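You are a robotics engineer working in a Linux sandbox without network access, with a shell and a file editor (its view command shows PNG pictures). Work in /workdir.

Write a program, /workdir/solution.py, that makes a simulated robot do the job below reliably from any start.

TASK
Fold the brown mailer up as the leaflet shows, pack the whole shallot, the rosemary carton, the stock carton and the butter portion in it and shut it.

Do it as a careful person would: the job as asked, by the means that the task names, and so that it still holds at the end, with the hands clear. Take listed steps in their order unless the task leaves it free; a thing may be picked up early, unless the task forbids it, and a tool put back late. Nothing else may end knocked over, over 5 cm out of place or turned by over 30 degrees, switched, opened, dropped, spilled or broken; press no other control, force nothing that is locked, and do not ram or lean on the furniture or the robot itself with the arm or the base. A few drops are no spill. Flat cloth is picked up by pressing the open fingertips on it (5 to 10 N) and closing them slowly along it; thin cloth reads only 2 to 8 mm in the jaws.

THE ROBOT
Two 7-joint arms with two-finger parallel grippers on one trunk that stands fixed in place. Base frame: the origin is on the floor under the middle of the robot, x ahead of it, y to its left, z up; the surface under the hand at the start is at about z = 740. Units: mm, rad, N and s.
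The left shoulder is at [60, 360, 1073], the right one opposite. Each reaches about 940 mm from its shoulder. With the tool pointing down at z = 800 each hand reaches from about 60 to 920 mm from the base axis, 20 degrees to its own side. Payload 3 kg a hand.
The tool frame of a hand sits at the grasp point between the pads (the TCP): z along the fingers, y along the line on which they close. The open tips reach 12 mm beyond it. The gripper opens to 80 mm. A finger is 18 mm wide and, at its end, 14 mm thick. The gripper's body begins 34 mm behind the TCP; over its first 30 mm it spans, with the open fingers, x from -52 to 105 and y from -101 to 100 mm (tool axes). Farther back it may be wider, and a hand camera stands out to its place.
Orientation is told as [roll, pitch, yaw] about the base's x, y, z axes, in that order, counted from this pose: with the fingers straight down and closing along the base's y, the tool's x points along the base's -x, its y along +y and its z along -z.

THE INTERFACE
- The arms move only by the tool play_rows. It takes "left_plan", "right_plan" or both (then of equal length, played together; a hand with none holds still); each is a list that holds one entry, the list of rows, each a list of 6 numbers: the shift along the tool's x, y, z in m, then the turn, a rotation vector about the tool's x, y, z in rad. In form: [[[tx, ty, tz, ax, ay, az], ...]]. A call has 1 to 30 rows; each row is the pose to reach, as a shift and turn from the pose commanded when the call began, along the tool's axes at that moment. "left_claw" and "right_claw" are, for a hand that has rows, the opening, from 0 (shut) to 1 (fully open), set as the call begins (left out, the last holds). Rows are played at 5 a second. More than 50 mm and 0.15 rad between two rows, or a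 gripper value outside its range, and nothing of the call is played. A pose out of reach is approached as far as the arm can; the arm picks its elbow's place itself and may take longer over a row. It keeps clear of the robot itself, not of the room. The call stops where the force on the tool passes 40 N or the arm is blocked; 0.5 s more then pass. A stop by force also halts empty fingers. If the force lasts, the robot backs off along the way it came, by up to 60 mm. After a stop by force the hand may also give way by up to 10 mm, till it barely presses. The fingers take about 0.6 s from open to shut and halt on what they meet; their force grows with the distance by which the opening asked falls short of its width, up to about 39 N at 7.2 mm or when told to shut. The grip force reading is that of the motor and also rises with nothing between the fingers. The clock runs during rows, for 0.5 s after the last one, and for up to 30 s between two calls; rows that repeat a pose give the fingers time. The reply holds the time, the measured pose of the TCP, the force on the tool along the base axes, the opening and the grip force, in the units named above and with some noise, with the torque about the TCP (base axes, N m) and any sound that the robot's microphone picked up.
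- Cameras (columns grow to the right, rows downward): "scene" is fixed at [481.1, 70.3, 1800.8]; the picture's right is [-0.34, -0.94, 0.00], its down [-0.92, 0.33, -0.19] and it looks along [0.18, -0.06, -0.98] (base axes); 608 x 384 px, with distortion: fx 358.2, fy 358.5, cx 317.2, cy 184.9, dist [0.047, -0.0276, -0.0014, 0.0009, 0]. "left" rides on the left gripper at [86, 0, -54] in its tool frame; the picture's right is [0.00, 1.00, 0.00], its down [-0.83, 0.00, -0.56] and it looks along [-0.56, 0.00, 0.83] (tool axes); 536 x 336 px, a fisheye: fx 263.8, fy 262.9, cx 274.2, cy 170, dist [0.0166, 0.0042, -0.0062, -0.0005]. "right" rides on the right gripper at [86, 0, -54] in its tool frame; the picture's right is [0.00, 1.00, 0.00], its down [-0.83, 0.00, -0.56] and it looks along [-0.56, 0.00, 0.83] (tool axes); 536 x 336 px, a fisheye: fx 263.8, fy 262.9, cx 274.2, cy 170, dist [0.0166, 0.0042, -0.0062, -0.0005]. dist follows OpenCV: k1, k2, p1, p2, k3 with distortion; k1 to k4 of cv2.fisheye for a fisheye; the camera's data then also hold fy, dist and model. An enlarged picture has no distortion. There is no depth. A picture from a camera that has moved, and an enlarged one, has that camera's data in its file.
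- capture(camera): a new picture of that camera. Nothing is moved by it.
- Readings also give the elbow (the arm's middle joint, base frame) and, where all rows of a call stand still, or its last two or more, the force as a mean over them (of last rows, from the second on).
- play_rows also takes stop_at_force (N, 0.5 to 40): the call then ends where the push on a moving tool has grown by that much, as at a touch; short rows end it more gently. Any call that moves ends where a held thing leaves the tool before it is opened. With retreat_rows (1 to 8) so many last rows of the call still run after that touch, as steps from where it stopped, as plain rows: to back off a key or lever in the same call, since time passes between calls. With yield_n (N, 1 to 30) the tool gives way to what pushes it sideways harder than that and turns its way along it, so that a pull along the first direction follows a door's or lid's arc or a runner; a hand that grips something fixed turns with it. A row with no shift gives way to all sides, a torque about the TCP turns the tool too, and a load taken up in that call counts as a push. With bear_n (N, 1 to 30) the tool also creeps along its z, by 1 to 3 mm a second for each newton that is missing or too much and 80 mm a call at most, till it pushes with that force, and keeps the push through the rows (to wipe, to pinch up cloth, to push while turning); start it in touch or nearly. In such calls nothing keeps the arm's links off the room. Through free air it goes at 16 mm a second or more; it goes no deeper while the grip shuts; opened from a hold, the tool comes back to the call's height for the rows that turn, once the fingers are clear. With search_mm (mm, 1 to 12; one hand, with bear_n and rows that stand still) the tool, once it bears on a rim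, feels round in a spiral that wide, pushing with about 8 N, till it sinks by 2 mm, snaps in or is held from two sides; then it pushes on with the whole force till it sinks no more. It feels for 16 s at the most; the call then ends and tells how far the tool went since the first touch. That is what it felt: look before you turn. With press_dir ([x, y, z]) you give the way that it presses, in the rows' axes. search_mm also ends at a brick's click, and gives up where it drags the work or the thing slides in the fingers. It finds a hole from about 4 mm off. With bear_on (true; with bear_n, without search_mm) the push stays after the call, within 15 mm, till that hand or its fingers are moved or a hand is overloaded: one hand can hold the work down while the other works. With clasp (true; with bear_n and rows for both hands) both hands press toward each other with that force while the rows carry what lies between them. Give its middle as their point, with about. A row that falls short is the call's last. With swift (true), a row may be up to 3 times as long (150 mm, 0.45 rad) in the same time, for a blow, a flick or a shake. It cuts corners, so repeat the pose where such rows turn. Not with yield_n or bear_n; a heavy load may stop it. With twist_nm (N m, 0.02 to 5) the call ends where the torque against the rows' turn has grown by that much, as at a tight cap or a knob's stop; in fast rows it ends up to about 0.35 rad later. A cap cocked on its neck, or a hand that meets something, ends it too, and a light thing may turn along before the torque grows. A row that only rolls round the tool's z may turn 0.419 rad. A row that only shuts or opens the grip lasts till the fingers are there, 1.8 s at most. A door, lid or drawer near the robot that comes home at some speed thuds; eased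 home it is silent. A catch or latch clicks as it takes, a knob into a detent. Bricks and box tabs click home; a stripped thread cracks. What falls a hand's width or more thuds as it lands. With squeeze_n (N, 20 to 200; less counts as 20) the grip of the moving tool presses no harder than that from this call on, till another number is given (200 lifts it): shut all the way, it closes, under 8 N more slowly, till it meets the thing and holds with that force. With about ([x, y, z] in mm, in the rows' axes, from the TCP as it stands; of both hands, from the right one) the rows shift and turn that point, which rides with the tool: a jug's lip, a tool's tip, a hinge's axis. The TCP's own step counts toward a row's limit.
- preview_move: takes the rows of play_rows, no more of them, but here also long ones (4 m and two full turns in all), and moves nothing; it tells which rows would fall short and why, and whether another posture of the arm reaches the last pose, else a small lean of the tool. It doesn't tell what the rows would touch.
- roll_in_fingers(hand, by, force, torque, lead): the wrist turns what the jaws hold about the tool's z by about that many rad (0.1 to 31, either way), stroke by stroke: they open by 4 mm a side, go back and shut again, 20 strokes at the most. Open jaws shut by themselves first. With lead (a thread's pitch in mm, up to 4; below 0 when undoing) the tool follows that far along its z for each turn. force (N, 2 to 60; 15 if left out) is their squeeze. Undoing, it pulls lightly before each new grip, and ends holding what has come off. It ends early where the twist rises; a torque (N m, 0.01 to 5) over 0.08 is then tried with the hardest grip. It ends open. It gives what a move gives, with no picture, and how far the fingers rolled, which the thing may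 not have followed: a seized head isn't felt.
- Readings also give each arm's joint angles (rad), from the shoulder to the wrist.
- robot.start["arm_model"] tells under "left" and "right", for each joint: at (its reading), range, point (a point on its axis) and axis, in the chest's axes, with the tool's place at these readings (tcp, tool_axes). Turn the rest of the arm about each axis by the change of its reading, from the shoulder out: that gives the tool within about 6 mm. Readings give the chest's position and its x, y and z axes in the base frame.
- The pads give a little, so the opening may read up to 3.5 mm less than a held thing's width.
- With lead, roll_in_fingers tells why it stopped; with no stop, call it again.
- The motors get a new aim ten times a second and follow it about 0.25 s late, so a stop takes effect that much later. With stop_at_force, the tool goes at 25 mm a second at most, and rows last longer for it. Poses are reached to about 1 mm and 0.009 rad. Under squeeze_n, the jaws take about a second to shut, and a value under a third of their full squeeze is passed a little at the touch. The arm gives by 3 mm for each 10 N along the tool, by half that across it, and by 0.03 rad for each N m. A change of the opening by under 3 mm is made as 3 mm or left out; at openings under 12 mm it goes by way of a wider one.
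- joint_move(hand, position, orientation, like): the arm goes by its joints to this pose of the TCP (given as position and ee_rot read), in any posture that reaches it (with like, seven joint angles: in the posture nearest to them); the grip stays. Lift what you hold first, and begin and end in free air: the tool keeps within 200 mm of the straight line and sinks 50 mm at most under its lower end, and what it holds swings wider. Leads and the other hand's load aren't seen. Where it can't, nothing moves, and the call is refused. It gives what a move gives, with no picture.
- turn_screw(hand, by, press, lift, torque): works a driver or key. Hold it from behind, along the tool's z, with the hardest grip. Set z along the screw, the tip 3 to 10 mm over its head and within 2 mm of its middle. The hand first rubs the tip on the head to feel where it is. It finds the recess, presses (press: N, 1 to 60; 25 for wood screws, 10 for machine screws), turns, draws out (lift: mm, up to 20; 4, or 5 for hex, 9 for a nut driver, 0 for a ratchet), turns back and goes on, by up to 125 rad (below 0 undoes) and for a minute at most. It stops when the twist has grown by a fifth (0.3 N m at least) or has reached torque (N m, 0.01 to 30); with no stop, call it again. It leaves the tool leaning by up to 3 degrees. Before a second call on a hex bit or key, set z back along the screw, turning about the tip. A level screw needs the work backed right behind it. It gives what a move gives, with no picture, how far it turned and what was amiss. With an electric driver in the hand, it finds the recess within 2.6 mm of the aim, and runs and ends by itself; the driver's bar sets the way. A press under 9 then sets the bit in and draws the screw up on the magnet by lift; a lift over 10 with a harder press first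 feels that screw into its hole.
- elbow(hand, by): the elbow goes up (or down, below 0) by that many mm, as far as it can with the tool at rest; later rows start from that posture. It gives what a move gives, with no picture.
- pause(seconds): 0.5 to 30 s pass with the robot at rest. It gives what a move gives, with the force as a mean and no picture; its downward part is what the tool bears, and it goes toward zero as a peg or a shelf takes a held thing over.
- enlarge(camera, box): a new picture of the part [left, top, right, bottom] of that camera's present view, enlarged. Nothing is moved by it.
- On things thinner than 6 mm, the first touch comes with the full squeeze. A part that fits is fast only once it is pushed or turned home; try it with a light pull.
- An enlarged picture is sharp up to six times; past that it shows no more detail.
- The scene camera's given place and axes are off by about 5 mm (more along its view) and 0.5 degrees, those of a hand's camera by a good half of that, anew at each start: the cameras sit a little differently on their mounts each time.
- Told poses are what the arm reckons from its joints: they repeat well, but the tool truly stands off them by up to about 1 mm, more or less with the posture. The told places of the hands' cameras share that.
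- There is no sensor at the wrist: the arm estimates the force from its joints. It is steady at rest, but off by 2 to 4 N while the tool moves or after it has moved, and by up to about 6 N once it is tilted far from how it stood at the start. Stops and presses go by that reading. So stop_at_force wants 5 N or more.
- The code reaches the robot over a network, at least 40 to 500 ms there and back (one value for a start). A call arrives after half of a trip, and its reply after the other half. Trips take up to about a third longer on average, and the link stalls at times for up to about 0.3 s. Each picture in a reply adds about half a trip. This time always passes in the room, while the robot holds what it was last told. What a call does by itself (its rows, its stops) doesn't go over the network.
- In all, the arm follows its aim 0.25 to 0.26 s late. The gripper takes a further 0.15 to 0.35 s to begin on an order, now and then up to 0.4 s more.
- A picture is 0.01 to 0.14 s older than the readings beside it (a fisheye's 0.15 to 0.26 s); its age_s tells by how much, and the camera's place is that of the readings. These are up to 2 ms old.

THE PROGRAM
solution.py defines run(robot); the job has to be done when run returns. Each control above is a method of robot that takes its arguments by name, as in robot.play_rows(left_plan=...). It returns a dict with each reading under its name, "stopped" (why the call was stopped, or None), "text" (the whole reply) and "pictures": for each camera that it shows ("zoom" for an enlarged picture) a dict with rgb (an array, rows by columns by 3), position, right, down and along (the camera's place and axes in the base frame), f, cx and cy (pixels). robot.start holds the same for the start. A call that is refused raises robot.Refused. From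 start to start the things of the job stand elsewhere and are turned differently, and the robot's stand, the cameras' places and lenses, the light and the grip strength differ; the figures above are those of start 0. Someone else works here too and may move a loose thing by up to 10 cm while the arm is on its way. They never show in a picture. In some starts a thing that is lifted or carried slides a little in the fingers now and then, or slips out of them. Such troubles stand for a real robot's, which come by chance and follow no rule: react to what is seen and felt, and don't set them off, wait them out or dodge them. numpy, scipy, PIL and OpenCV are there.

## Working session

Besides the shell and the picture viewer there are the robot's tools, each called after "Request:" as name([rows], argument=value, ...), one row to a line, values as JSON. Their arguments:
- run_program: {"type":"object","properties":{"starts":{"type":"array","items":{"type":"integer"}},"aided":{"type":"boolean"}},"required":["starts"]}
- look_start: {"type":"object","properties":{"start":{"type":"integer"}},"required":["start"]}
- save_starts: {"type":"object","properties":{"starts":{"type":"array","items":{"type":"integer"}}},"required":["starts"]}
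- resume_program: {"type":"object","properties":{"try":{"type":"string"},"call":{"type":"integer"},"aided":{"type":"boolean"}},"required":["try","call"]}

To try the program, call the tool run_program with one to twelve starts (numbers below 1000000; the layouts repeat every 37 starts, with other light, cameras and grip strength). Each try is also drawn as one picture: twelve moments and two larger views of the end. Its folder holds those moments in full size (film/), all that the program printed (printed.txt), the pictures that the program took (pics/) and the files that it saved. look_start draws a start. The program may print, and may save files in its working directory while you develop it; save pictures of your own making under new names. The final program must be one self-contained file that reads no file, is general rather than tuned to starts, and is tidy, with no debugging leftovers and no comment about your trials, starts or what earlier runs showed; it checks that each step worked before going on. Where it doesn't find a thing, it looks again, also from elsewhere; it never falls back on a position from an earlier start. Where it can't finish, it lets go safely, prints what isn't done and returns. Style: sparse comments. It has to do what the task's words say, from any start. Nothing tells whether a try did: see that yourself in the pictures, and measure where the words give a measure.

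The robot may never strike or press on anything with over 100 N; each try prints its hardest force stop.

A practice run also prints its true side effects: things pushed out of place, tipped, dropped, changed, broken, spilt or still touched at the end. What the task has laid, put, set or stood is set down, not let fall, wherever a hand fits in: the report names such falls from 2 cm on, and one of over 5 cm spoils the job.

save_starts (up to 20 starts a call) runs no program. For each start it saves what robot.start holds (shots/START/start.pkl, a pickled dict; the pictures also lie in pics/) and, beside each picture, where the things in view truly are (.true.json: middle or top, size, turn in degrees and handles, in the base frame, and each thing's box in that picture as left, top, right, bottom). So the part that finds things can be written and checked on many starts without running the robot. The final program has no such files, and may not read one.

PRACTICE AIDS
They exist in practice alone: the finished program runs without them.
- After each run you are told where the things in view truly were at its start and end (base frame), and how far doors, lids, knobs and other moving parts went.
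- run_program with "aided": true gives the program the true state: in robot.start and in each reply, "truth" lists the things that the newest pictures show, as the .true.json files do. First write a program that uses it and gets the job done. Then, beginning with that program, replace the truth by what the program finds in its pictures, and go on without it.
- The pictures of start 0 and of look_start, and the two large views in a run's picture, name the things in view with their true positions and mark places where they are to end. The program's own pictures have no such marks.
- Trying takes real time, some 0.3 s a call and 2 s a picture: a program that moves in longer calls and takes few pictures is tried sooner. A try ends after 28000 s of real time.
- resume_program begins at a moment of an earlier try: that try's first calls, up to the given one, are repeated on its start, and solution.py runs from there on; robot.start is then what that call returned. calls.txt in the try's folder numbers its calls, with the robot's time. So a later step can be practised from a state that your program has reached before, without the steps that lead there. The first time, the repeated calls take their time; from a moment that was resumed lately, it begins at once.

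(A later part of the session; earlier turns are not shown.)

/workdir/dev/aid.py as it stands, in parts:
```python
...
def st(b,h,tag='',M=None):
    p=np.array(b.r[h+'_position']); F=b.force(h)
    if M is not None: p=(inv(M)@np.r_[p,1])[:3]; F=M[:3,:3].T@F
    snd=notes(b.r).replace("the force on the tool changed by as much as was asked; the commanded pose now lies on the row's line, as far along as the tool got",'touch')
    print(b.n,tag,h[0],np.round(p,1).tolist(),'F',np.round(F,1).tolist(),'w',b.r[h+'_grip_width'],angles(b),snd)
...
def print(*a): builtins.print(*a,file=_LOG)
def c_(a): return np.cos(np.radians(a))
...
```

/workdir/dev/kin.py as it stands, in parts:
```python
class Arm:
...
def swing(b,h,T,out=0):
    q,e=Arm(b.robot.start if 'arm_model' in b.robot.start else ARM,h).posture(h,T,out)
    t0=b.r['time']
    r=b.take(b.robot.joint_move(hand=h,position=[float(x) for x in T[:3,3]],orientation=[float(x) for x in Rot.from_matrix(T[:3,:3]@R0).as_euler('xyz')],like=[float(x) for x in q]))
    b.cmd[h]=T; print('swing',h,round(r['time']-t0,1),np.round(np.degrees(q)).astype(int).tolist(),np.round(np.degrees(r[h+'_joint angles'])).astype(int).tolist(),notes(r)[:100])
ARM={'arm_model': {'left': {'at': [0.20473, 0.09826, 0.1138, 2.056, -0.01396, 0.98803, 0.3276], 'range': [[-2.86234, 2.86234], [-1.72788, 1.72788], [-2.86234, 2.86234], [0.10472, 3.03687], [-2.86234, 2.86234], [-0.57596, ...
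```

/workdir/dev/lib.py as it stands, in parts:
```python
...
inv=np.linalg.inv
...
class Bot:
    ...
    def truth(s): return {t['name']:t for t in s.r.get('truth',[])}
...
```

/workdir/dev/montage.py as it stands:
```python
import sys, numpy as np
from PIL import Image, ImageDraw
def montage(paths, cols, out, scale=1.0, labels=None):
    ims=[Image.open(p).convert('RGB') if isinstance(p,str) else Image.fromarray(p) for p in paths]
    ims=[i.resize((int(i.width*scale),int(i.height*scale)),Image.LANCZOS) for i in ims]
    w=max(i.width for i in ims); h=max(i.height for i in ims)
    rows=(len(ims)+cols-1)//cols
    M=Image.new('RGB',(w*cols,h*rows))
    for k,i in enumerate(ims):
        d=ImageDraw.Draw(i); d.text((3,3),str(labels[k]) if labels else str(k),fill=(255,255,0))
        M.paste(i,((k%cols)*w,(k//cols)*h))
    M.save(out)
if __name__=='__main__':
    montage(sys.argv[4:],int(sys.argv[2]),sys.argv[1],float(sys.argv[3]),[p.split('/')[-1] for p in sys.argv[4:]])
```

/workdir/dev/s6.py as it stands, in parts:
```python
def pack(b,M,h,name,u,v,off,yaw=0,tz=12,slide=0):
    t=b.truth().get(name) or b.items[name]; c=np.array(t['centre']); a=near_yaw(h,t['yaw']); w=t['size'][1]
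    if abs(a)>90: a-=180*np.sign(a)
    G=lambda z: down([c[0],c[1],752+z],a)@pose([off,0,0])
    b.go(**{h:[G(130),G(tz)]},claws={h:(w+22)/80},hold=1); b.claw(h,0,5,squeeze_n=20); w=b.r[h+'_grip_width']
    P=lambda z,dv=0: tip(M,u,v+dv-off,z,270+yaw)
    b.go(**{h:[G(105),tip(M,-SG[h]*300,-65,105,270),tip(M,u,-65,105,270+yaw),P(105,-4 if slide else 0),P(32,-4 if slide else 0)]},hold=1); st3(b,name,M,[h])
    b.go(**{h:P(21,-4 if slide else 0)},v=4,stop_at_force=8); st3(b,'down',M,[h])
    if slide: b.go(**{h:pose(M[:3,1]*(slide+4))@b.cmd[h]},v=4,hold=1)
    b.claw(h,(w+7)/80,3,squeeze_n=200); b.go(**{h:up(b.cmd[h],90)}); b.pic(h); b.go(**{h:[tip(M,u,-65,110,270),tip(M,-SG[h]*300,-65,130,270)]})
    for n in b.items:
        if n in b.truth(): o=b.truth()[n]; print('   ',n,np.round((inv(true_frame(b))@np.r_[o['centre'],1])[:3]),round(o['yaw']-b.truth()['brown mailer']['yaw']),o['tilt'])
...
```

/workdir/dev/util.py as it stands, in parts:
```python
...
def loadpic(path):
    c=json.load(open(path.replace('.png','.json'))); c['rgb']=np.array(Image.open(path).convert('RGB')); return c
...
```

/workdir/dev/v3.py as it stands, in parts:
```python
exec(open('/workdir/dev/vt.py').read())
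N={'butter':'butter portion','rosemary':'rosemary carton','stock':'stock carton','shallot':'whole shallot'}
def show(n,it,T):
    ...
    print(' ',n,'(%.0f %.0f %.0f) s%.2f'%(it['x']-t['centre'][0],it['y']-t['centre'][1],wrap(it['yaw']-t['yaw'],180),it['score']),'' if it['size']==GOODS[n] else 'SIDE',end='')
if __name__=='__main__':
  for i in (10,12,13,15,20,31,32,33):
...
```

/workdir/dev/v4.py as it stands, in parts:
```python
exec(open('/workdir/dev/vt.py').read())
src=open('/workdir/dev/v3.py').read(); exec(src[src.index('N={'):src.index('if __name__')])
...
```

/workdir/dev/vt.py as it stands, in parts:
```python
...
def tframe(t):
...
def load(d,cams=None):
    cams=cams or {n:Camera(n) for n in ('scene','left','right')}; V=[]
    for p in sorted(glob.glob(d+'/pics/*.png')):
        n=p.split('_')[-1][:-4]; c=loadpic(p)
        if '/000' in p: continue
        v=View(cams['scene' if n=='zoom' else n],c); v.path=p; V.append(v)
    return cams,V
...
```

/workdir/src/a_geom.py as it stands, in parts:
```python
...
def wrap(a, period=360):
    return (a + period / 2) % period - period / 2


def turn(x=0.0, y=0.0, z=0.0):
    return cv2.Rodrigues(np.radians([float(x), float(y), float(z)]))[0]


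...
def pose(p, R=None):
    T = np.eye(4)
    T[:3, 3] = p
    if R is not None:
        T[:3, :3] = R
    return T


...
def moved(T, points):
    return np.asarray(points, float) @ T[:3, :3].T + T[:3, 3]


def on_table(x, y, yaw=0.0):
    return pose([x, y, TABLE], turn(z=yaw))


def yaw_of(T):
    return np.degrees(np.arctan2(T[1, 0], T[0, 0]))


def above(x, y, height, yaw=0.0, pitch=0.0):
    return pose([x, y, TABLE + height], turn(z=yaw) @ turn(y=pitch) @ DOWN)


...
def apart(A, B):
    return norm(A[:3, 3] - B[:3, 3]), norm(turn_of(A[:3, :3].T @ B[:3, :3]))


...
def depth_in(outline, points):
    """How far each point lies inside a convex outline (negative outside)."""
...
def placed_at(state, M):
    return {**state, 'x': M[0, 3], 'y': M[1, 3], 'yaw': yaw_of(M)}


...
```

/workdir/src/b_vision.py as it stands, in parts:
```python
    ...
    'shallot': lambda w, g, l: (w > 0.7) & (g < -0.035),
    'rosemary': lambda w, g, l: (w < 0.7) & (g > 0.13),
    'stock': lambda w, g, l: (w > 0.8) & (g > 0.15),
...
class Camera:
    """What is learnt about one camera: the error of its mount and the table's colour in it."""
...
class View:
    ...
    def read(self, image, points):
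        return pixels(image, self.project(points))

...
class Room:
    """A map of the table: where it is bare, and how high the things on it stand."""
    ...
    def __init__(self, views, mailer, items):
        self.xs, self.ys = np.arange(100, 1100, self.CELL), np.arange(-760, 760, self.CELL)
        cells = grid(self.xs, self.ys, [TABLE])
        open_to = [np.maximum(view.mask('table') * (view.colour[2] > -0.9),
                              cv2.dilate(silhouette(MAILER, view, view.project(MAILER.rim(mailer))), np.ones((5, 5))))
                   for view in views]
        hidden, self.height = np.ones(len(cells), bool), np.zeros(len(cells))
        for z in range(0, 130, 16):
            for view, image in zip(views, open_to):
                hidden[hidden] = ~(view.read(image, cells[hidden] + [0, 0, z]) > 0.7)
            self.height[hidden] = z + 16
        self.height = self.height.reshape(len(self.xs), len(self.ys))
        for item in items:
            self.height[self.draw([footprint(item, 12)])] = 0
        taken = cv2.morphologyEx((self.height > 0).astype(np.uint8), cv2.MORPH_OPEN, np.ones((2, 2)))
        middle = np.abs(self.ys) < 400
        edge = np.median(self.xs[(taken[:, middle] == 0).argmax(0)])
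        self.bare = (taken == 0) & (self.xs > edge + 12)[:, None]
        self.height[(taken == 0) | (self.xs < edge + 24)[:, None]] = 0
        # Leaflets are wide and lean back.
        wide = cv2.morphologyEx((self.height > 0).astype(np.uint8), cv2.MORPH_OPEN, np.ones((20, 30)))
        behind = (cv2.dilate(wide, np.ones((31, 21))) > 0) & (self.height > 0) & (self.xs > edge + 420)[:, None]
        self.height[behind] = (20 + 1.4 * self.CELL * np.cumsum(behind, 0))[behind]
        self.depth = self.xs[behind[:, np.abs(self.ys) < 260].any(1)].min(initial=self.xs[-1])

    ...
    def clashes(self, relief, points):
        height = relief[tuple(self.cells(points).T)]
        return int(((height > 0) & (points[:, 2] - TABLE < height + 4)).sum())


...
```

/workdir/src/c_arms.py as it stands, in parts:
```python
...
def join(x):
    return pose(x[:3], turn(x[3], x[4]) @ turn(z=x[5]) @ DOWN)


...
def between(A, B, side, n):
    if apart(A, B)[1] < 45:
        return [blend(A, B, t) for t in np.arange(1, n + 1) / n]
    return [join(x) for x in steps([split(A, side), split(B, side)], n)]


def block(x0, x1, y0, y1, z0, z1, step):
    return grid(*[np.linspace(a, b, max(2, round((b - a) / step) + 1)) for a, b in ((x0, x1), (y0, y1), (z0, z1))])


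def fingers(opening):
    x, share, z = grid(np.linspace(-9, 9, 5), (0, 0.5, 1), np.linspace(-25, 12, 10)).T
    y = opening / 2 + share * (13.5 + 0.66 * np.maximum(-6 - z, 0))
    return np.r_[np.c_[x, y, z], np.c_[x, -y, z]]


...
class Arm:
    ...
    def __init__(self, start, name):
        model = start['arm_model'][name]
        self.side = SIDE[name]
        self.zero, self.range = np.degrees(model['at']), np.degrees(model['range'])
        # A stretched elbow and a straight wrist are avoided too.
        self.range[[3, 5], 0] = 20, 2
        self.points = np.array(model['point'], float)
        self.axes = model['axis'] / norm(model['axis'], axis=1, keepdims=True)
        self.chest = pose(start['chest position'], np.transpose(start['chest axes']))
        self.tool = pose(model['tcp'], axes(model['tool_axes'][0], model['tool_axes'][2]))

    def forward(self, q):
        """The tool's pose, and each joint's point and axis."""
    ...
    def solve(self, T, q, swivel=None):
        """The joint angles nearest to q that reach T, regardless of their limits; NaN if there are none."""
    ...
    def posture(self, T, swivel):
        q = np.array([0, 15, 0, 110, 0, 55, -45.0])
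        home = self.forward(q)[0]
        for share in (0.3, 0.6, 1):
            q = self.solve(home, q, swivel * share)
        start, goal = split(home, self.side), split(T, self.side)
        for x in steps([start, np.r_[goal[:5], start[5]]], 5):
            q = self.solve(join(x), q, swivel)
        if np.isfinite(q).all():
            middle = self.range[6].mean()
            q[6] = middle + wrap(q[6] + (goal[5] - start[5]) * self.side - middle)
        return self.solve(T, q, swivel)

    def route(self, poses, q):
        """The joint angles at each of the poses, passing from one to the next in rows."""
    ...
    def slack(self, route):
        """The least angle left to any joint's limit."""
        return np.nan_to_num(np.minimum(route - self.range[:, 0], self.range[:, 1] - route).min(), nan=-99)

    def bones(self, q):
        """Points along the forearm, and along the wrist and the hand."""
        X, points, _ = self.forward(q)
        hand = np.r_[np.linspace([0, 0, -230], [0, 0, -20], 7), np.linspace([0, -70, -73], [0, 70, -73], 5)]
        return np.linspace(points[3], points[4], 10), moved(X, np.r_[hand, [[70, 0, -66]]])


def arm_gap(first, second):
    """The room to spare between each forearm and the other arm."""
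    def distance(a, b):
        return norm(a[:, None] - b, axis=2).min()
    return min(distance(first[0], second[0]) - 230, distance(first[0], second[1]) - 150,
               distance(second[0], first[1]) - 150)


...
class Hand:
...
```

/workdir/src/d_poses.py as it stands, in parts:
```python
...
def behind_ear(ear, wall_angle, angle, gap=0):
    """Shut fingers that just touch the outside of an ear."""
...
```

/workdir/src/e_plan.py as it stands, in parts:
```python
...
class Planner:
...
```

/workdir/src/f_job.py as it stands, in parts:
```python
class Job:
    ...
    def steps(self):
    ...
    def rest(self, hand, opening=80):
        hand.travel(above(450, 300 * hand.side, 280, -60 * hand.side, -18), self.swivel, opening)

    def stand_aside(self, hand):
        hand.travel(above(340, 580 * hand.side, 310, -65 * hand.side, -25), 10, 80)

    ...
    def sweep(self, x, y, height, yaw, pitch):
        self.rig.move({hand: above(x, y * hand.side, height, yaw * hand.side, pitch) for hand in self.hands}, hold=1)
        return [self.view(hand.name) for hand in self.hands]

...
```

View /workdir/view/a.png

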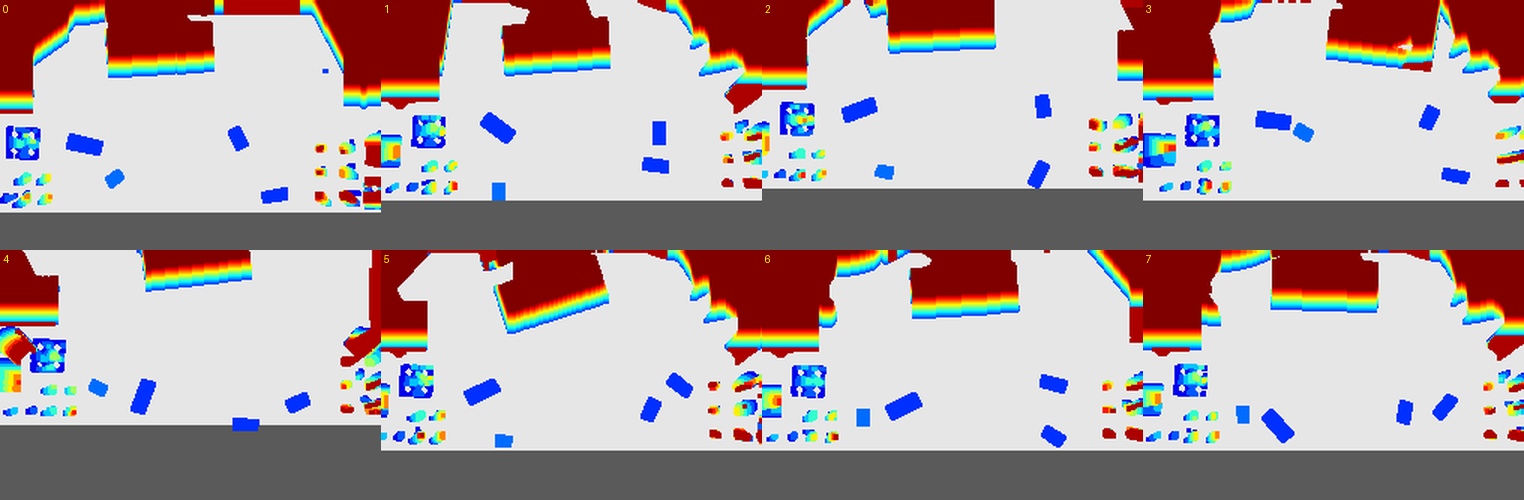

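```bash
cd /workdir; python3 - <<'EOF'
p='/workdir/src/b_vision.py'; s=open(p).read()
a=s.index("        wide = cv2.morphologyEx((self.height"); b=s.index("        self.height[behind] =")
s=s[:a]+"""        far = ((self.height > 0) & (self.xs > edge + 420)[:, None]).astype(np.uint8)
        blobs = cv2.connectedComponents(far)[1]
        behind = np.isin(blobs, blobs[cv2.morphologyEx(far, cv2.MORPH_OPEN, np.ones((15, 25))) > 0])
"""+s[b:]
open(p,'w').write(s)
EOF
ls shots | wc -l
cat > dev/mock.py <<'EOF'
exec(open('/workdir/dev/vt.py').read())
import pickle,os,builtins
N={'butter':'butter portion','rosemary':'rosemary carton','stock':'stock carton','shallot':'whole shallot'}
BOXES=np.array([[[-24,-104,-115],[24,104,-34]],[[-52,-16,-85],[-28,16,-44]],[[76,-16,-85],[113,16,-48]],[[24,-8,-100],[80,8,-68]],[[-45,-45,-260],[45,45,-105]],[[-30,-92,-165],[30,92,-115]],[[-10,-60,-34],[10,60,12]]],float)
PTS=np.concatenate([block(B[0,0],B[1,0],B[0,1],B[1,1],B[0,2],B[1,2],22) for B in BOXES])
def hand_gap(A,B):
    if norm(A[:3,3]-B[:3,3])>480: return 300
    return min(norm(np.maximum(0,np.maximum(X[0]-P,P-X[1])),axis=1).min() for T in (inv(A)@B,inv(B)@A) for P in [moved(T,PTS)] for X in BOXES)
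def box_gap(T,box,w,parts=BODY):
    P=moved(T,parts); best=(1e9,None)
    for (n,(_,_,o)),F in zip(PANELS.items(),MAILER.frames(box)):
        Q=moved(inv(F),P); d=np.hypot(np.minimum(depth_in(o,Q),0),Q[:,2]-1.6).min()-1.6
        best=min(best,(d,str(n)))
    return best
class Fake:
    class Refused(Exception): pass
    def __init__(s,i):
        s.start=pickle.load(open(f'/workdir/shots/{i}/start.pkl','rb')); s.r={k:v for k,v in s.start.items() if k.startswith(('left_','right_'))}
        s.arm={h:Arm(s.start,h) for h in SIDE}; s.q={h:np.degrees(s.r[h+'_joint angles']) for h in SIDE}
        s.T={h:pose(s.r[h+'_position'],Rotation.from_euler('xyz',s.r[h+'_ee_rot']).as_matrix()@DOWN) for h in SIDE}; s.t=0; s.n=0; s.job=None; s.reset(); s.verbose=False; s.heard=''
    def reset(s): s.worst={}
    def note(s,k,v,tag=''):
        if v<s.worst.get(k,(1e9,))[0]:
            f=sys._getframe(); L=[]
            while f:
                if 'f_job' in f.f_code.co_filename and f.f_code.co_name not in('work','both','attempt','try_to','run','<lambda>'): L.append(f'{f.f_code.co_name}:{f.f_lineno}')
                f=f.f_back
            s.worst[k]=(round(v),str(tag)+'@'+'<'.join(L[:2]))
    def audit(s,hs):
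        for h in hs:
            a=s.arm[h]; m=np.minimum(s.q[h]-a.range[:,0],a.range[:,1]-s.q[h]); s.note('slack',a.slack(s.q[h]),h[0]+'q%d'%(np.argmin(m)+1))
            j=s.job
            if j.room:
                P=moved(s.T[h],np.r_[BODY,fingers(s.r[h+'_grip_width'])]); s.note('clash',-j.room.clashes(j.planner.relief,P),h[0])
                if s.T[h][2,3]<TABLE+330 and s.verbose: s.note('box',*box_gap(s.T[h],j.box,0))
                if s.T[h][2,3]<TABLE+330 and s.verbose and s.free: s.note('tipbox',*box_gap(s.T[h],j.box,0,fingers(s.r[h+'_grip_width'])))
                low=P[P[:,2]<TABLE+40]
                if len(low) and s.verbose: s.note('lowy',335-np.abs(low[:,1]).max(),h[0])
        if all(np.isfinite(s.q[h]).all() for h in SIDE): s.note('arm',arm_gap(*[s.arm[h].bones(s.q[h]) for h in SIDE]))
        s.note('hand',hand_gap(s.T['left'],s.T['right']))
    def reply(s):
        for h in SIDE:
            s.r[h+'_position']=s.T[h][:3,3].tolist(); s.r[h+'_ee_rot']=Rotation.from_matrix(s.T[h][:3,:3]@DOWN).as_euler('xyz').tolist(); s.r[h+'_joint angles']=np.radians(s.q[h]).tolist()
        s.n+=1; s.t+=0.8; return dict(s.r,text='heard: click, click',stopped=None)
    def play_rows(s,**k):
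        hs=[h for h in SIDE if h+'_plan' in k]; T0=dict(s.T); R={h:np.array(k[h+'_plan'][0]) for h in hs}; n=len(R[hs[0]]); assert 1<=n<=30 and all(len(R[h])==n for h in hs)
        json.dumps(k); s.free='travel' in [f.f_code.co_name for f in frames()]
        for h in hs:
            if h+'_claw' in k:
                c=k[h+'_claw']; assert 0<=c<=1; s.r[h+'_grip_width']=max(c*80,s.thing)
        for i in range(n):
            for h in hs:
                T=T0[h]@pose(R[h][i,:3]*1000,turn(*np.degrees(R[h][i,3:]))); d,a=apart(T,s.T[h]); assert d<=50 and a<=8.59,(d,a)
                s.T[h]=T; q=s.arm[h].solve(T,s.q[h])
                if not np.isfinite(q).all(): s.note('slack',-99,h[0])
                else: s.q[h]=q
            if i%2==0 or i==n-1: s.audit(hs)
        s.t+=n*0.2; return s.reply()
    thing=3
    def joint_move(s,hand,position,orientation,like):
        q0=s.q[hand]; q1=np.degrees(like); s.free=True
        for t in np.linspace(0,1,9)[1:]: s.q[hand]=q0+(q1-q0)*t; s.T[hand]=s.arm[hand].forward(s.q[hand])[0]; s.audit([hand])
        s.T[hand]=pose(position,Rotation.from_euler('xyz',orientation).as_matrix()@DOWN); s.t+=2.5+np.abs(q1-q0).max()/60; s.swings+=1; return s.reply()
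    swings=0
    def pause(s,seconds): s.t+=seconds; return s.reply()
def frames():
    f=sys._getframe()
    while f: yield f; f=f.f_back
Hand.feel=lambda s,T,d,depth: 0
def room_of(i):
    p=f'/tmp/room{i}.pkl'
    T=truth(i); box=placed_at({},tframe(T)); items={n:dict(x=T[k]['centre'][0],y=T[k]['centre'][1],yaw=T[k]['yaw'],size=GOODS[n]) for n,k in N.items() if k in T}
    d=sorted(glob.glob(f'/workdir/runs/07[23]_start{i}'))
    if d: V=load(d[-1])[1]; V=V[:3]+V[4:8]
    else: V=[View(Camera(n),loadpic(f'/workdir/shots/{i}/pics/000_{n}.png')) for n in ('scene','left','right')]
    return box,items,Room(V,box,items.values())
class Mock(Job):
    def view(s,n): s.rig.robot.t+=0.4; s.pics+=1
    pics=0
    def survey(s):
        s.sweep(430,360,320,0,25); s.sweep(540,260,270,-90,10); s.sweep(640,230,260,-165,0)
        s.box,s.items,s.room=room_of(s.i); s.planner=Planner(s.hands,s.room)
    def observe(s,*u): s.view(0); s.view(0); return 0
    def pick(s,name,offset=0):
        global find_item
        find_item=lambda n,*a: s.items[n]; s.rig.robot.thing=s.items[name]['size'][1]; s.off=offset
        try: return Job.pick(s,name,offset)
        finally: s.rig.robot.thing=3
    def in_hand(s,h): return s.off
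    def park(s,n,needed): a=s.items[n]; Job.park(s,n,needed); b=s.items[n]; print('   park',n,[round(a[k]) for k in ('x','y','yaw')],[round(b[k]) for k in ('x','y','yaw')])
    def shove(s,p,d): print('   shove',d,list(p.values())); Job.shove(s,p,d)
    def lift_edge(s,h,u,f): print('   front',h.name,u,f); Job.lift_edge(s,h,u,f)
    def drag(s,h,sd,pl): print('   drag',h.name,sd,round(yaw_of(pl[0])),np.round(pl[-1][:2,3])); Job.drag(s,h,sd,pl)
def mock(i,upto=99,verbose=False):
    F=Fake(i); F.verbose=verbose; j=Mock(F); j.i=i; F.job=j; print('start',i)
    for k,(name,step) in enumerate(j.steps()):
        if k>upto: break
        F.reset(); t0=time.time()
        try: step()
        except Failed as e: print('   FAILED',name,e); break
        lim=dict(slack=10,clash=0,arm=0,hand=40,box=8,tipbox=25,lowy=0)
        bad={k:v for k,v in F.worst.items() if v[0]<lim[k]}
        if bad or verbose: print('  ',name,f't={F.t:.0f} n={F.n} sw={F.swings} pics={j.pics}',bad)
    return j
if __name__=='__main__':
    for i in eval(sys.argv[1]): mock(i,int(sys.argv[2]),len(sys.argv)>3)
EOF
time python3 dev/mock.py [32] 99 v
```

```text
37
start 32
   find the mailer and the groceries t=12 n=3 sw=0 pics=6 {}
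Trouble: a pose is out of reach
   park rosemary [472, 194, -62] [542, 376, 0]
   FAILED raise the front wall a pose is out of reach
real	0m7.030s
user	0m7.131s
sys	0m0.076s
```

```bash
cd /workdir; cat > /tmp/t.py <<'EOF'
__name__='x'
exec(open('/workdir/dev/mock.py').read())
F=Fake(32); a=F.arm['left']
for T,n in ((above(340,580,310,-65,-25),'aside'),(above(340,580,310,-40,-15),'aside2'),(above(380,560,310,-50,-15),'aside3'),(above(450,300,280,-60,-18),'rest'),(above(470,320,280,-60,-18),'rest2')):
    for sw in (0,10,25,40,60): q=a.posture(T,sw); print(n,sw,np.round(q),round(a.slack(q)))
EOF
python3 /tmp/t.py
```

```text
aside 0 [ -49.  -27.    0.  149.   24.   71. -125.] 25
aside 10 [-207.   29.  159.  149.   15.   67. -116.] -43
aside 25 [-182.   38.  136.  150.   -1.   65. -103.] -18
aside 40 [-167.   50.  123.  149.  -16.   68.  -89.] -3
aside 60 [-153.   72.  114.  147.  -37.   78.  -71.] 11
aside2 0 [-45. -34.   0. 155.  18.  58. -94.] 19
aside2 10 [-207.   36.  163.  156.    6.   56.  -84.] -43
aside2 25 [-185.   43.  142.  156.  -12.   57.  -69.] -21
aside2 40 [-169.   55.  128.  154.  -30.   63.  -55.] -5
aside2 60 [-152.   79.  118.  151.  -51.   81.  -37.] 12
aside3 0 [-38. -29.   0. 152.  18.  58. -97.] 22
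aside3 10 [-198.   31.  160.  152.    6.   56.  -88.] -34
aside3 25 [-174.   39.  138.  152.  -12.   57.  -73.] -10
aside3 40 [-159.   51.  125.  151.  -29.   63.  -60.] 5
aside3 60 [-143.   74.  116.  148.  -50.   79.  -43.] 21
rest 0 [  5. -28.   0. 158.  22.  42. -71.] 16
rest 10 [-156.   30.  159.  158.    7.   39.  -60.] 5
rest 25 [-134.   37.  136.  158.  -16.   41.  -43.] 16
rest 40 [-120.   49.  121.  156.  -37.   47.  -28.] 18
rest 60 [-107.   69.  112.  154.  -57.   63.  -13.] 20
rest2 0 [  2. -24.   0. 154.  23.  42. -75.] 20
rest2 10 [-156.   26.  157.  155.    8.   40.  -64.] 7
rest2 25 [-132.   35.  132.  155.  -15.   41.  -47.] 19
rest2 40 [-119.   47.  118.  153.  -36.   47.  -32.] 21
rest2 60 [-107.   67.  110.  150.  -56.   62.  -17.] 24
```

```bash
cd /workdir; python3 - <<'EOF'
p='/workdir/src/c_arms.py'; s=open(p).read()
s=s.replace("""        if np.isfinite(q).all():
            middle = self.range[6].mean()
            q[6] = middle + wrap(q[6] + (goal[5] - start[5]) * self.side - middle)
""","""        if swivel < 40 and abs(q[2]) > 90:
            q[:3] = wrap(q[0] + 180), -q[1], wrap(q[2] + 180)
        middle = self.range[6].mean()
        q[6] = middle + wrap(q[6] + (goal[5] - start[5]) * self.side - middle)
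""")
open(p,'w').write(s)
p='/workdir/src/f_job.py'; s=open(p).read()
s=s.replace("above(450, 300 * hand.side, 280,","above(470, 320 * hand.side, 280,").replace("-65 * hand.side, -25), 10, 80)","-60 * hand.side, -20), 0, 80)")
open(p,'w').write(s)
EOF
time python3 dev/mock.py [32] 99 v
```

```text
start 32
   find the mailer and the groceries t=12 n=3 sw=0 pics=6 {}
   park rosemary [472, 194, -62] [542, 376, 0]
   front right -40 180
   raise the front wall t=153 n=51 sw=17 pics=11 {'slack': (6, 'rq4@back_off:84<withdraw:73'), 'box': (-1, 'lid@raise_front:299'), 'hand': (10, '@raise_front:305'), 'lowy': (-88, 'l@release:221<set_down:216')}
   drag left -1 -82 [480. 120.]
   raise the back wall t=311 n=100 sw=25 pics=21 {'slack': (1, 'rq6@raise_back:401'), 'box': (-1, 'flap@swing:392<raise_back:409'), 'lowy': (-6, 'l@raise_back:395')}
   drag right 1 -180 [500.   0.]
   fold in a front ear t=403 n=133 sw=31 pics=31 {'box': (-2, "('wing', 1)@drag:364<centre:432")}
   fold in a back ear t=430 n=139 sw=31 pics=33 {'slack': (9, 'lq6@fold_ear:470'), 'box': (4, "('front ear', -1)@fold_ear:470"), 'lowy': (-2, 'l@fold_ear:469')}
   fold in a front ear t=481 n=159 sw=32 pics=39 {'box': (0, "('front ear', 1)@unpinch:353<let_go:457")}
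   fold in a back ear t=512 n=166 sw=33 pics=41 {'slack': (-23, 'rq6@fold_ear:472'), 'box': (4, "('front ear', 1)@fold_ear:470"), 'lowy': (-2, 'r@fold_ear:469')}
   roll and lock a side wall t=578 n=196 sw=33 pics=43 {'box': (1, "('front ear', 1)@move:516<lock_side:546"), 'hand': (24, '@fold_side:484'), 'lowy': (-61, 'r@lift_side:505<fold_side:480')}
   roll and lock a side wall t=663 n=239 sw=33 pics=49 {'box': (0, "('back ear', -1)@move:516<lock_side:543"), 'lowy': (-61, 'l@lift_side:505<fold_side:480'), 'hand': (24, '@fold_side:484')}
   FAILED pack the butter the butter is out of reach
real	0m16.067s
user	0m16.192s
sys	0m0.060s
```

```bash
cd /workdir; sed -n '303,306p' src/f_job.py; cat > /tmp/t.py <<'EOF'
__name__='x'
exec(open('/workdir/dev/mock.py').read())
F=Fake(32); a=F.arm['left']
print(room_of(32)[1])
for sw in (0,25,50):
  print('sw',sw)
  for x in (260,300,340,380,420,500,700,780,820):
    print(x,[ (round(a.slack(a.posture(above(x,y,24),sw))),round(a.slack(a.posture(above(x,y,134),sw)))) for y in (0,150,250,360,450,550)])
P=[];
for i in range(37):
    T=truth(i)
    for n,k in N.items():
        if k in T: P.append((i,n,*T[k]['centre'][:2]))
        else: print('missing',i,n)
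print(sorted([(round(np.hypot(x-60,abs(y)-360)),i,n,x,y) for i,n,x,y in P])[:14]); print(sorted([(round(np.hypot(x-60,abs(y)-360)),i,n,x,y) for i,n,x,y in P])[-5:])
EOF
python3 /tmp/t.py
```

```text
            self.lift_edge(hand, u, facing)
        self.work({hand: [pusher(u, facing, -142, 20), pusher(u, facing, -140, 4)]}, speed=10, hold=1)
        self.work({hand: [plough(u, facing, angle) for angle in range(15, 96, 4)]})
        self.rig.pause(10)
{'butter': {'x': 351.0, 'y': -405.0, 'yaw': 57.0, 'size': (75, 38, 22)}, 'rosemary': {'x': 472.0, 'y': 194.0, 'yaw': -62.0, 'size': (120, 45, 22)}, 'stock': {'x': 561.0, 'y': -405.0, 'yaw': -106.0, 'size': (88, 34, 22)}, 'shallot': {'x': 433.0, 'y': 356.0, 'yaw': 0.0, 'size': (54, 34, 31)}}
sw 0
260 [(6, 20), (-7, -2), (-15, -13), (-20, -18), (-17, -15), (-9, -4)]
300 [(8, 24), (-4, 3), (-10, -6), (-14, -11), (-12, -8), (-5, 1)]
340 [(11, 26), (0, 9), (-6, 0), (-8, -4), (-7, -1), (-2, 7)]
380 [(13, 28), (3, 15), (-2, 7), (-4, 3), (-2, 6), (2, 13)]
420 [(16, 30), (7, 21), (2, 13), (1, 11), (2, 12), (6, 19)]
500 [(22, 34), (14, 28), (10, 26), (9, 25), (10, 26), (13, 28)]
700 [(42, 53), (35, 45), (32, 42), (31, 41), (32, 42), (34, 44)]
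780 [(-99, 17), (38, 50), (43, 52), (42, 51), (43, 52), (40, 51)]
820 [(-99, -99), (27, 33), (34, 45), (36, 47), (35, 46), (29, 37)]
sw 25
260 [(9, 23), (9, 1), (4, -10), (1, -16), (3, -12), (10, -1)]
300 [(16, 27), (16, 7), (9, -3), (6, -8), (8, -5), (14, 4)]
340 [(23, 31), (20, 12), (14, 3), (11, 0), (13, 2), (19, 10)]
380 [(28, 36), (24, 18), (19, 10), (16, 7), (18, 9), (23, 16)]
420 [(29, 38), (25, 24), (24, 17), (22, 14), (23, 16), (25, 22)]
500 [(33, 42), (28, 37), (26, 30), (26, 28), (26, 30), (27, 35)]
700 [(37, 48), (42, 50), (39, 48), (38, 47), (39, 48), (41, 50)]
780 [(-99, 16), (34, 45), (38, 49), (39, 50), (38, 49), (35, 46)]
820 [(-99, -99), (24, 33), (30, 41), (32, 43), (31, 42), (26, 36)]
sw 50
260 [(3, 12), (11, 4), (2, -7), (-3, -13), (1, -9), (9, -5)]
300 [(9, 17), (16, 10), (7, 0), (4, -5), (6, -2), (14, 7)]
340 [(15, 22), (21, 15), (13, 6), (10, 3), (12, 5), (19, 13)]
380 [(21, 27), (26, 21), (19, 13), (16, 10), (18, 12), (24, 19)]
420 [(26, 32), (31, 27), (25, 20), (22, 17), (24, 19), (30, 25)]
500 [(37, 41), (40, 40), (38, 33), (35, 31), (37, 32), (40, 38)]
700 [(25, 35), (31, 40), (32, 41), (33, 42), (33, 42), (31, 40)]
780 [(-99, 14), (23, 33), (26, 35), (27, 36), (26, 36), (24, 34)]
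820 [(-99, -99), (16, 27), (21, 31), (22, 32), (21, 31), (18, 28)]
[(239, 23, 'shallot', 255.0, 222.0), (252, 36, 'shallot', 269.0, 220.0), (255, 10, 'stock', 314.0, -338.0), (260, 4, 'shallot', 297.0, 252.0), (271, 1, 'shallot', 331.0, 360.0), (274, 7, 'stock', 329.0, -306.0), (285, 12, 'shallot', 336.0, 290.0), (285, 31, 'shallot', 332.0, 275.0), (288, 19, 'shallot', 345.0, 404.0), (294, 23, 'butter', 338.0, -264.0), (294, 32, 'butter', 351.0, -405.0), (299, 3, 'stock', 358.0, -385.0), (302, 7, 'shallot', 355.0, 424.0), (309, 17, 'stock', 359.0, -283.0)]
[(682, 0, 'rosemary', 722.0, 196.0), (688, 27, 'shallot', 718.0, 158.0), (694, 22, 'shallot', 754.0, 356.0), (721, 25, 'stock', 779.0, -409.0), (748, 25, 'butter', 804.0, -287.0)]
```

```bash
cd /workdir; python3 - <<'EOF'
p='/workdir/src/c_arms.py'; s=open(p).read()
s=s.replace("""        # A stretched elbow and a straight wrist are avoided too.
        self.range[[3, 5], 0] = 20, 2
""","""        self.range[3, 0] += 15
""")
s=s.replace('''        """The least angle left to any joint's limit."""
        return np.nan_to_num(np.minimum(route - self.range[:, 0], self.range[:, 1] - route).min(), nan=-99)
''','''        """The least angle left to any joint's limit or to a locked wrist."""
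        q = np.reshape(route, (-1, 7))
        wrist = np.hypot(q[:, 5], np.abs(q[:, 4]) - 90) - 10
        return np.nan_to_num(np.c_[q - self.range[:, 0], self.range[:, 1] - q, wrist].min(), nan=-99)
''')
open(p,'w').write(s)
EOF
cat > /tmp/t.py <<'EOF'
__name__='x'
exec(open('/workdir/dev/mock.py').read())
F=Fake(32); a=F.arm['left']
for sw in (0,25):
  print('sw',sw)
  for x in (260,300,340,380,420):
    print(x,[ (round(a.slack(a.posture(above(x,y,24),sw))),round(a.slack(a.posture(above(x,y,134),sw)))) for y in (0,150,250,360,450,550)])
M=on_table(500,0,-90)
for x0 in (500,):
  M=on_table(x0,0,-90)
  for kind,wall in (('front ear',90),('back ear',66)):
    ear=kind,-1; o=lambda an,g,u,z: pose([-u,0,z])@behind_ear(ear,wall,an,g)
    P=[o(0,10,80,60),o(0,10,35,8),o(0,10,0,0)]+[behind_ear(ear,wall,e) for e in (30,60,90,135,90,60)]+[o(60,0,60,50)]
    for sw in (0,20,40,60,75):
        r=a.route([above(470,320,280,-60,-18)]+list(M@P),a.posture(above(470,320,280,-60,-18),sw)); print(kind,sw,round(a.slack(r)),[round(a.slack(q)) for q in r],np.round(r[3]),np.round(r[7]))
EOF
python3 /tmp/t.py; sed -i 's/^        return min(norm(np.max/&/' dev/mock.py
```

```text
sw 0
260 [(23, 20), (2, -2), (-7, -13), (-11, -18), (-8, -15), (0, -4)]
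300 [(26, 24), (7, 3), (-2, -6), (-5, -11), (-3, -8), (5, 1)]
340 [(31, 28), (12, 9), (4, 0), (1, -4), (3, -1), (10, 7)]
380 [(35, 33), (18, 15), (10, 7), (7, 3), (9, 6), (16, 13)]
420 [(41, 38), (24, 21), (17, 13), (14, 11), (16, 12), (22, 19)]
sw 25
260 [(9, 23), (9, 1), (4, -10), (1, -16), (3, -12), (10, -1)]
300 [(16, 27), (15, 7), (9, -3), (6, -8), (8, -5), (14, 4)]
340 [(23, 31), (17, 12), (14, 3), (11, 0), (13, 2), (16, 10)]
380 [(30, 36), (20, 18), (16, 10), (15, 7), (16, 9), (19, 16)]
420 [(36, 41), (24, 24), (20, 17), (18, 14), (19, 16), (23, 22)]
front ear 0 11 [20, 15, 13, 11, 14, 16, 16, 15, 16, 16, 26] [  31.   17.    0.  149.   89.   21. -145.] [  34.   25.   -0.  135.   76.   21. -129.]
front ear 20 -1 [19, 9, 13, 16, 16, 11, 5, -1, 5, 11, 21] [ 145.  -32. -126.  158.   18.   -5.  -95.] [ 165.  -34. -137.  142.   19.    2.  -89.]
front ear 40 12 [21, 12, 17, 19, 25, 29, 33, 33, 33, 29, 23] [-37.  35.  42. 155. -51.  -3. -40.] [-29.  44.  45. 139. -48.   6. -37.]
front ear 60 16 [24, 16, 22, 25, 24, 23, 21, 20, 21, 23, 27] [-71.  73.  63. 149. -96.  38. -17.] [-55.  79.  66. 134. -91.  41. -16.]
front ear 75 -99 [-99, -99, -99, -99, -99, -99, -99, -99, -99, -99, -99] [nan nan nan nan nan nan nan] [nan nan nan nan nan nan nan]
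back ear 0 18 [20, 35, 28, 25, 22, 22, 20, 19, 20, 22, 18] [  12.   36.    2.  119.   85.   35. -108.] [  23.   30.   11.  123.  118.    8. -113.]
back ear 20 5 [19, 34, 25, 20, 25, 13, 9, 5, 9, 13, 24] [ 144.  -53. -130.  126.   27.    6.  -75.] [ 159.  -49. -124.  134.   49.  -24.  -66.]
back ear 40 12 [21, 41, 37, 37, 25, 14, 12, 13, 12, 14, 24] [-45.  62.  51. 126. -26.   6. -34.] [-10.  38.  35. 140.   0. -20. -14.]
back ear 60 -2 [24, 20, 18, 18, -2, 16, 21, 23, 21, 16, -1] [-58.  81.  60. 120. -71.  22.  -4.] [ -45.   65.   60.  127. -115.   23.   70.]
back ear 75 -99 [-99, -99, -99, -99, -99, -99, -99, -99, -99, -99, -99] [nan nan nan nan nan nan nan] [nan nan nan nan nan nan nan]
```

```bash
cd /workdir; cat > /tmp/t.py <<'EOF'
__name__='x'
exec(open('/workdir/dev/mock.py').read())
F=Fake(5)
def sw(a,q): return -a.side*np.degrees(np.arcsin(a.forward(q)[2][3,2]))
for r in ('058','059','070'):
    L=[json.loads(l) for l in open(glob.glob(f'runs/{r}*/trace.jsonl')[0])]; calls=open(glob.glob(f'runs/{r}*/log.txt')[0]).read()
    for A,B in zip(L,L[1:]):
        for h in SIDE:
            P=[pose(X[h+'_position'],Rotation.from_euler('xyz',X[h+'_ee_rot']).as_matrix()@DOWN) for X in (A,B)]; d,an=apart(*P)
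            if (d>100 or an>30):
                a=F.arm[h]; q0,q1=[np.degrees(X[h+'_joint angles']) for X in (A,B)]; q=a.route(P[:1]+between(*P,a.side,10),q0)[-1]
                print(r,B['n'],h[0],round(d),round(an),'sw0 %.0f real %.0f model %.0f'%(sw(a,q0),sw(a,q1),sw(a,q)),np.round(q1-q))
EOF
python3 /tmp/t.py | cut -c1-110
```

```text
058 4 l 271 51 sw0 42 real 59 model 20 [-217.   88.  213.   26. -216.  138.  201.]
058 5 r 231 51 sw0 41 real 58 model 51 [-0.  7.  0. -1. -7.  6.  4.]
058 12 l 251 46 sw0 59 real 58 model 59 [ 0. -0. -0.  0.  0. -0.  0.]
059 14 l 286 45 sw0 58 real 66 model 61 [ 1.  5. -0. -0. -3.  4.  1.]
059 17 r 320 51 sw0 50 real 44 model 42 [ 1.  2. -1. -0. -1.  1.  1.]
059 18 l 195 147 sw0 66 real 14 model 41 [  18. -121.  -47.   -0.  133.    2.  274.]
059 19 r 195 147 sw0 44 real 14 model 49 [  21. -113.  -45.   -1.  126.    8.  278.]
059 20 l 163 0 sw0 14 real 26 model 26 [-0.  0.  0.  0. -0. -0. -0.]
059 22 l 29 50 sw0 26 real 28 model 21 [  -7.    6.    8.   -0.   -3.   -6. -360.]
059 23 l 30 50 sw0 28 real 34 model 35 [ 0. -0. -0.  0.  0.  0.  0.]
059 25 l 27 45 sw0 34 real 28 model 29 [ 1. -1. -1. -0.  0.  1.  0.]
059 27 l 110 0 sw0 28 real 19 model 19 [-0.  0.  0.  0. -0. -0. -0.]
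059 28 l 97 56 sw0 19 real 32 model 61 [ 20. -25. -20.  -3.  30.  22. 344.]
059 28 r 183 46 sw0 14 real 26 model 25 [-0.  0.  0. -0. -0. -0. -0.]
059 31 l 38 49 sw0 34 real 39 model 35 [-3.  3.  2. -0. -1. -2. -3.]
059 35 r 21 46 sw0 28 real 28 model 42 [  12.  -10.  -13.   -1.   10.   11. -364.]
059 47 l 161 3 sw0 39 real 25 model 26 [ 1. -0. -1. -0.  0.  1. -0.]
059 47 r 161 3 sw0 29 real 16 model 17 [ 1. -0. -1. -0.  0.  1. -0.]
059 48 l 150 0 sw0 25 real -17 model -17 [ 0. -0. -0.  0.  0.  0. -0.]
059 48 r 162 0 sw0 16 real -3 model -3 [ 1.  0. -1. -0. -0. -0.  0.]
059 49 l 245 173 sw0 -17 real 39 model -69 [   8.  115.   23.    3. -113.  -27.   77.]
059 66 l 123 0 sw0 39 real 38 model 38 [-0. -0. -0. -0.  0. -0. -0.]
070 3 r 387 70 sw0 39 real 24 model 35 [ 11.  -9. -11.   1.  13.  -9.  -7.]
070 8 r 250 0 sw0 23 real 24 model 19 [ 4.  4. -5. -1. -7.  3.  4.]
070 9 r 126 1 sw0 24 real 27 model 27 [ 0. -0.  0.  0.  0. -0.  0.]
070 10 l 165 1 sw0 31 real 37 model 37 [-0.  0.  0.  0. -0.  0. -0.]
070 12 l 438 31 sw0 37 real 27 model 33 [ 5. -4. -5.  1.  6. -4. -3.]
070 17 l 309 33 sw0 26 real 27 model 23 [ 1.  4. -2. -1. -4.  2.  3.]
070 18 l 100 2 sw0 27 real 30 model 30 [-0. -0.  0.  0.  0. -0. -0.]
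070 20 l 225 112 sw0 30 real 14 model 65 [ 25. -47. -34.  -5.  48.  30. -30.]
070 21 r 224 115 sw0 27 real 14 model 50 [  16. -114.  -33.   -1.  129.   10.  275.]
070 22 l 163 0 sw0 14 real 24 model 25 [ 1. -1. -1. -0.  1.  1. -0.]
070 24 l 30 50 sw0 24 real 26 model 26 [-0.  0.  0. -0. -0. -0. -0.]
070 25 l 30 50 sw0 26 real 33 model 33 [ 0. -0. -0. -0. -0.  0.  0.]
070 27 l 27 45 sw0 33 real 27 model 27 [-0.  0.  0.  0. -0. -0. -0.]
070 29 l 111 0 sw0 27 real 19 model 19 [-0.  0.  0.  0. -0. -0.  0.]
070 30 l 96 56 sw0 19 real 30 model 30 [ 0. -0. -1. -0.  0.  0. -0.]
070 30 r 184 47 sw0 14 real 30 model 29 [-0.  0.  0. -0. -0. -1. -0.]
070 33 l 39 50 sw0 32 real 37 model 18 [-23.  17.  18.  -2.  -6. -12. 345.]
070 37 r 26 46 sw0 32 real 30 model 33 [ 3. -2. -3. -0.  2.  2. -0.]
070 50 l 144 0 sw0 36 real 30 model 29 [-0.  0.  0.  0. -0. -0.  0.]
070 50 r 144 0 sw0 34 real 26 model 26 [ 1. -0. -1. -0.  0.  0. -0.]
070 51 l 150 0 sw0 30 real 19 model 19 [-0.  0.  0. -0. -0. -0.  0.]
070 51 r 113 0 sw0 26 real 17 model 16 [-1.  0.  1. -0. -0. -0.  0.]
070 52 r 50 180 sw0 17 real 59 model -21 [ -32.   83.   31.    0. -106.   -1. -285.]
070 53 r 113 0 sw0 59 real 55 model 54 [ 0.  0.  0. -0. -0.  0.  0.]
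070 54 l 178 174 sw0 19 real 38 model 25 [ -8.  10.  14.  -1. -12.   4.   7.]
070 59 l 82 42 sw0 50 real 32 model 32 [-0.  0. -0. -0. -0.  0. -0.]
```

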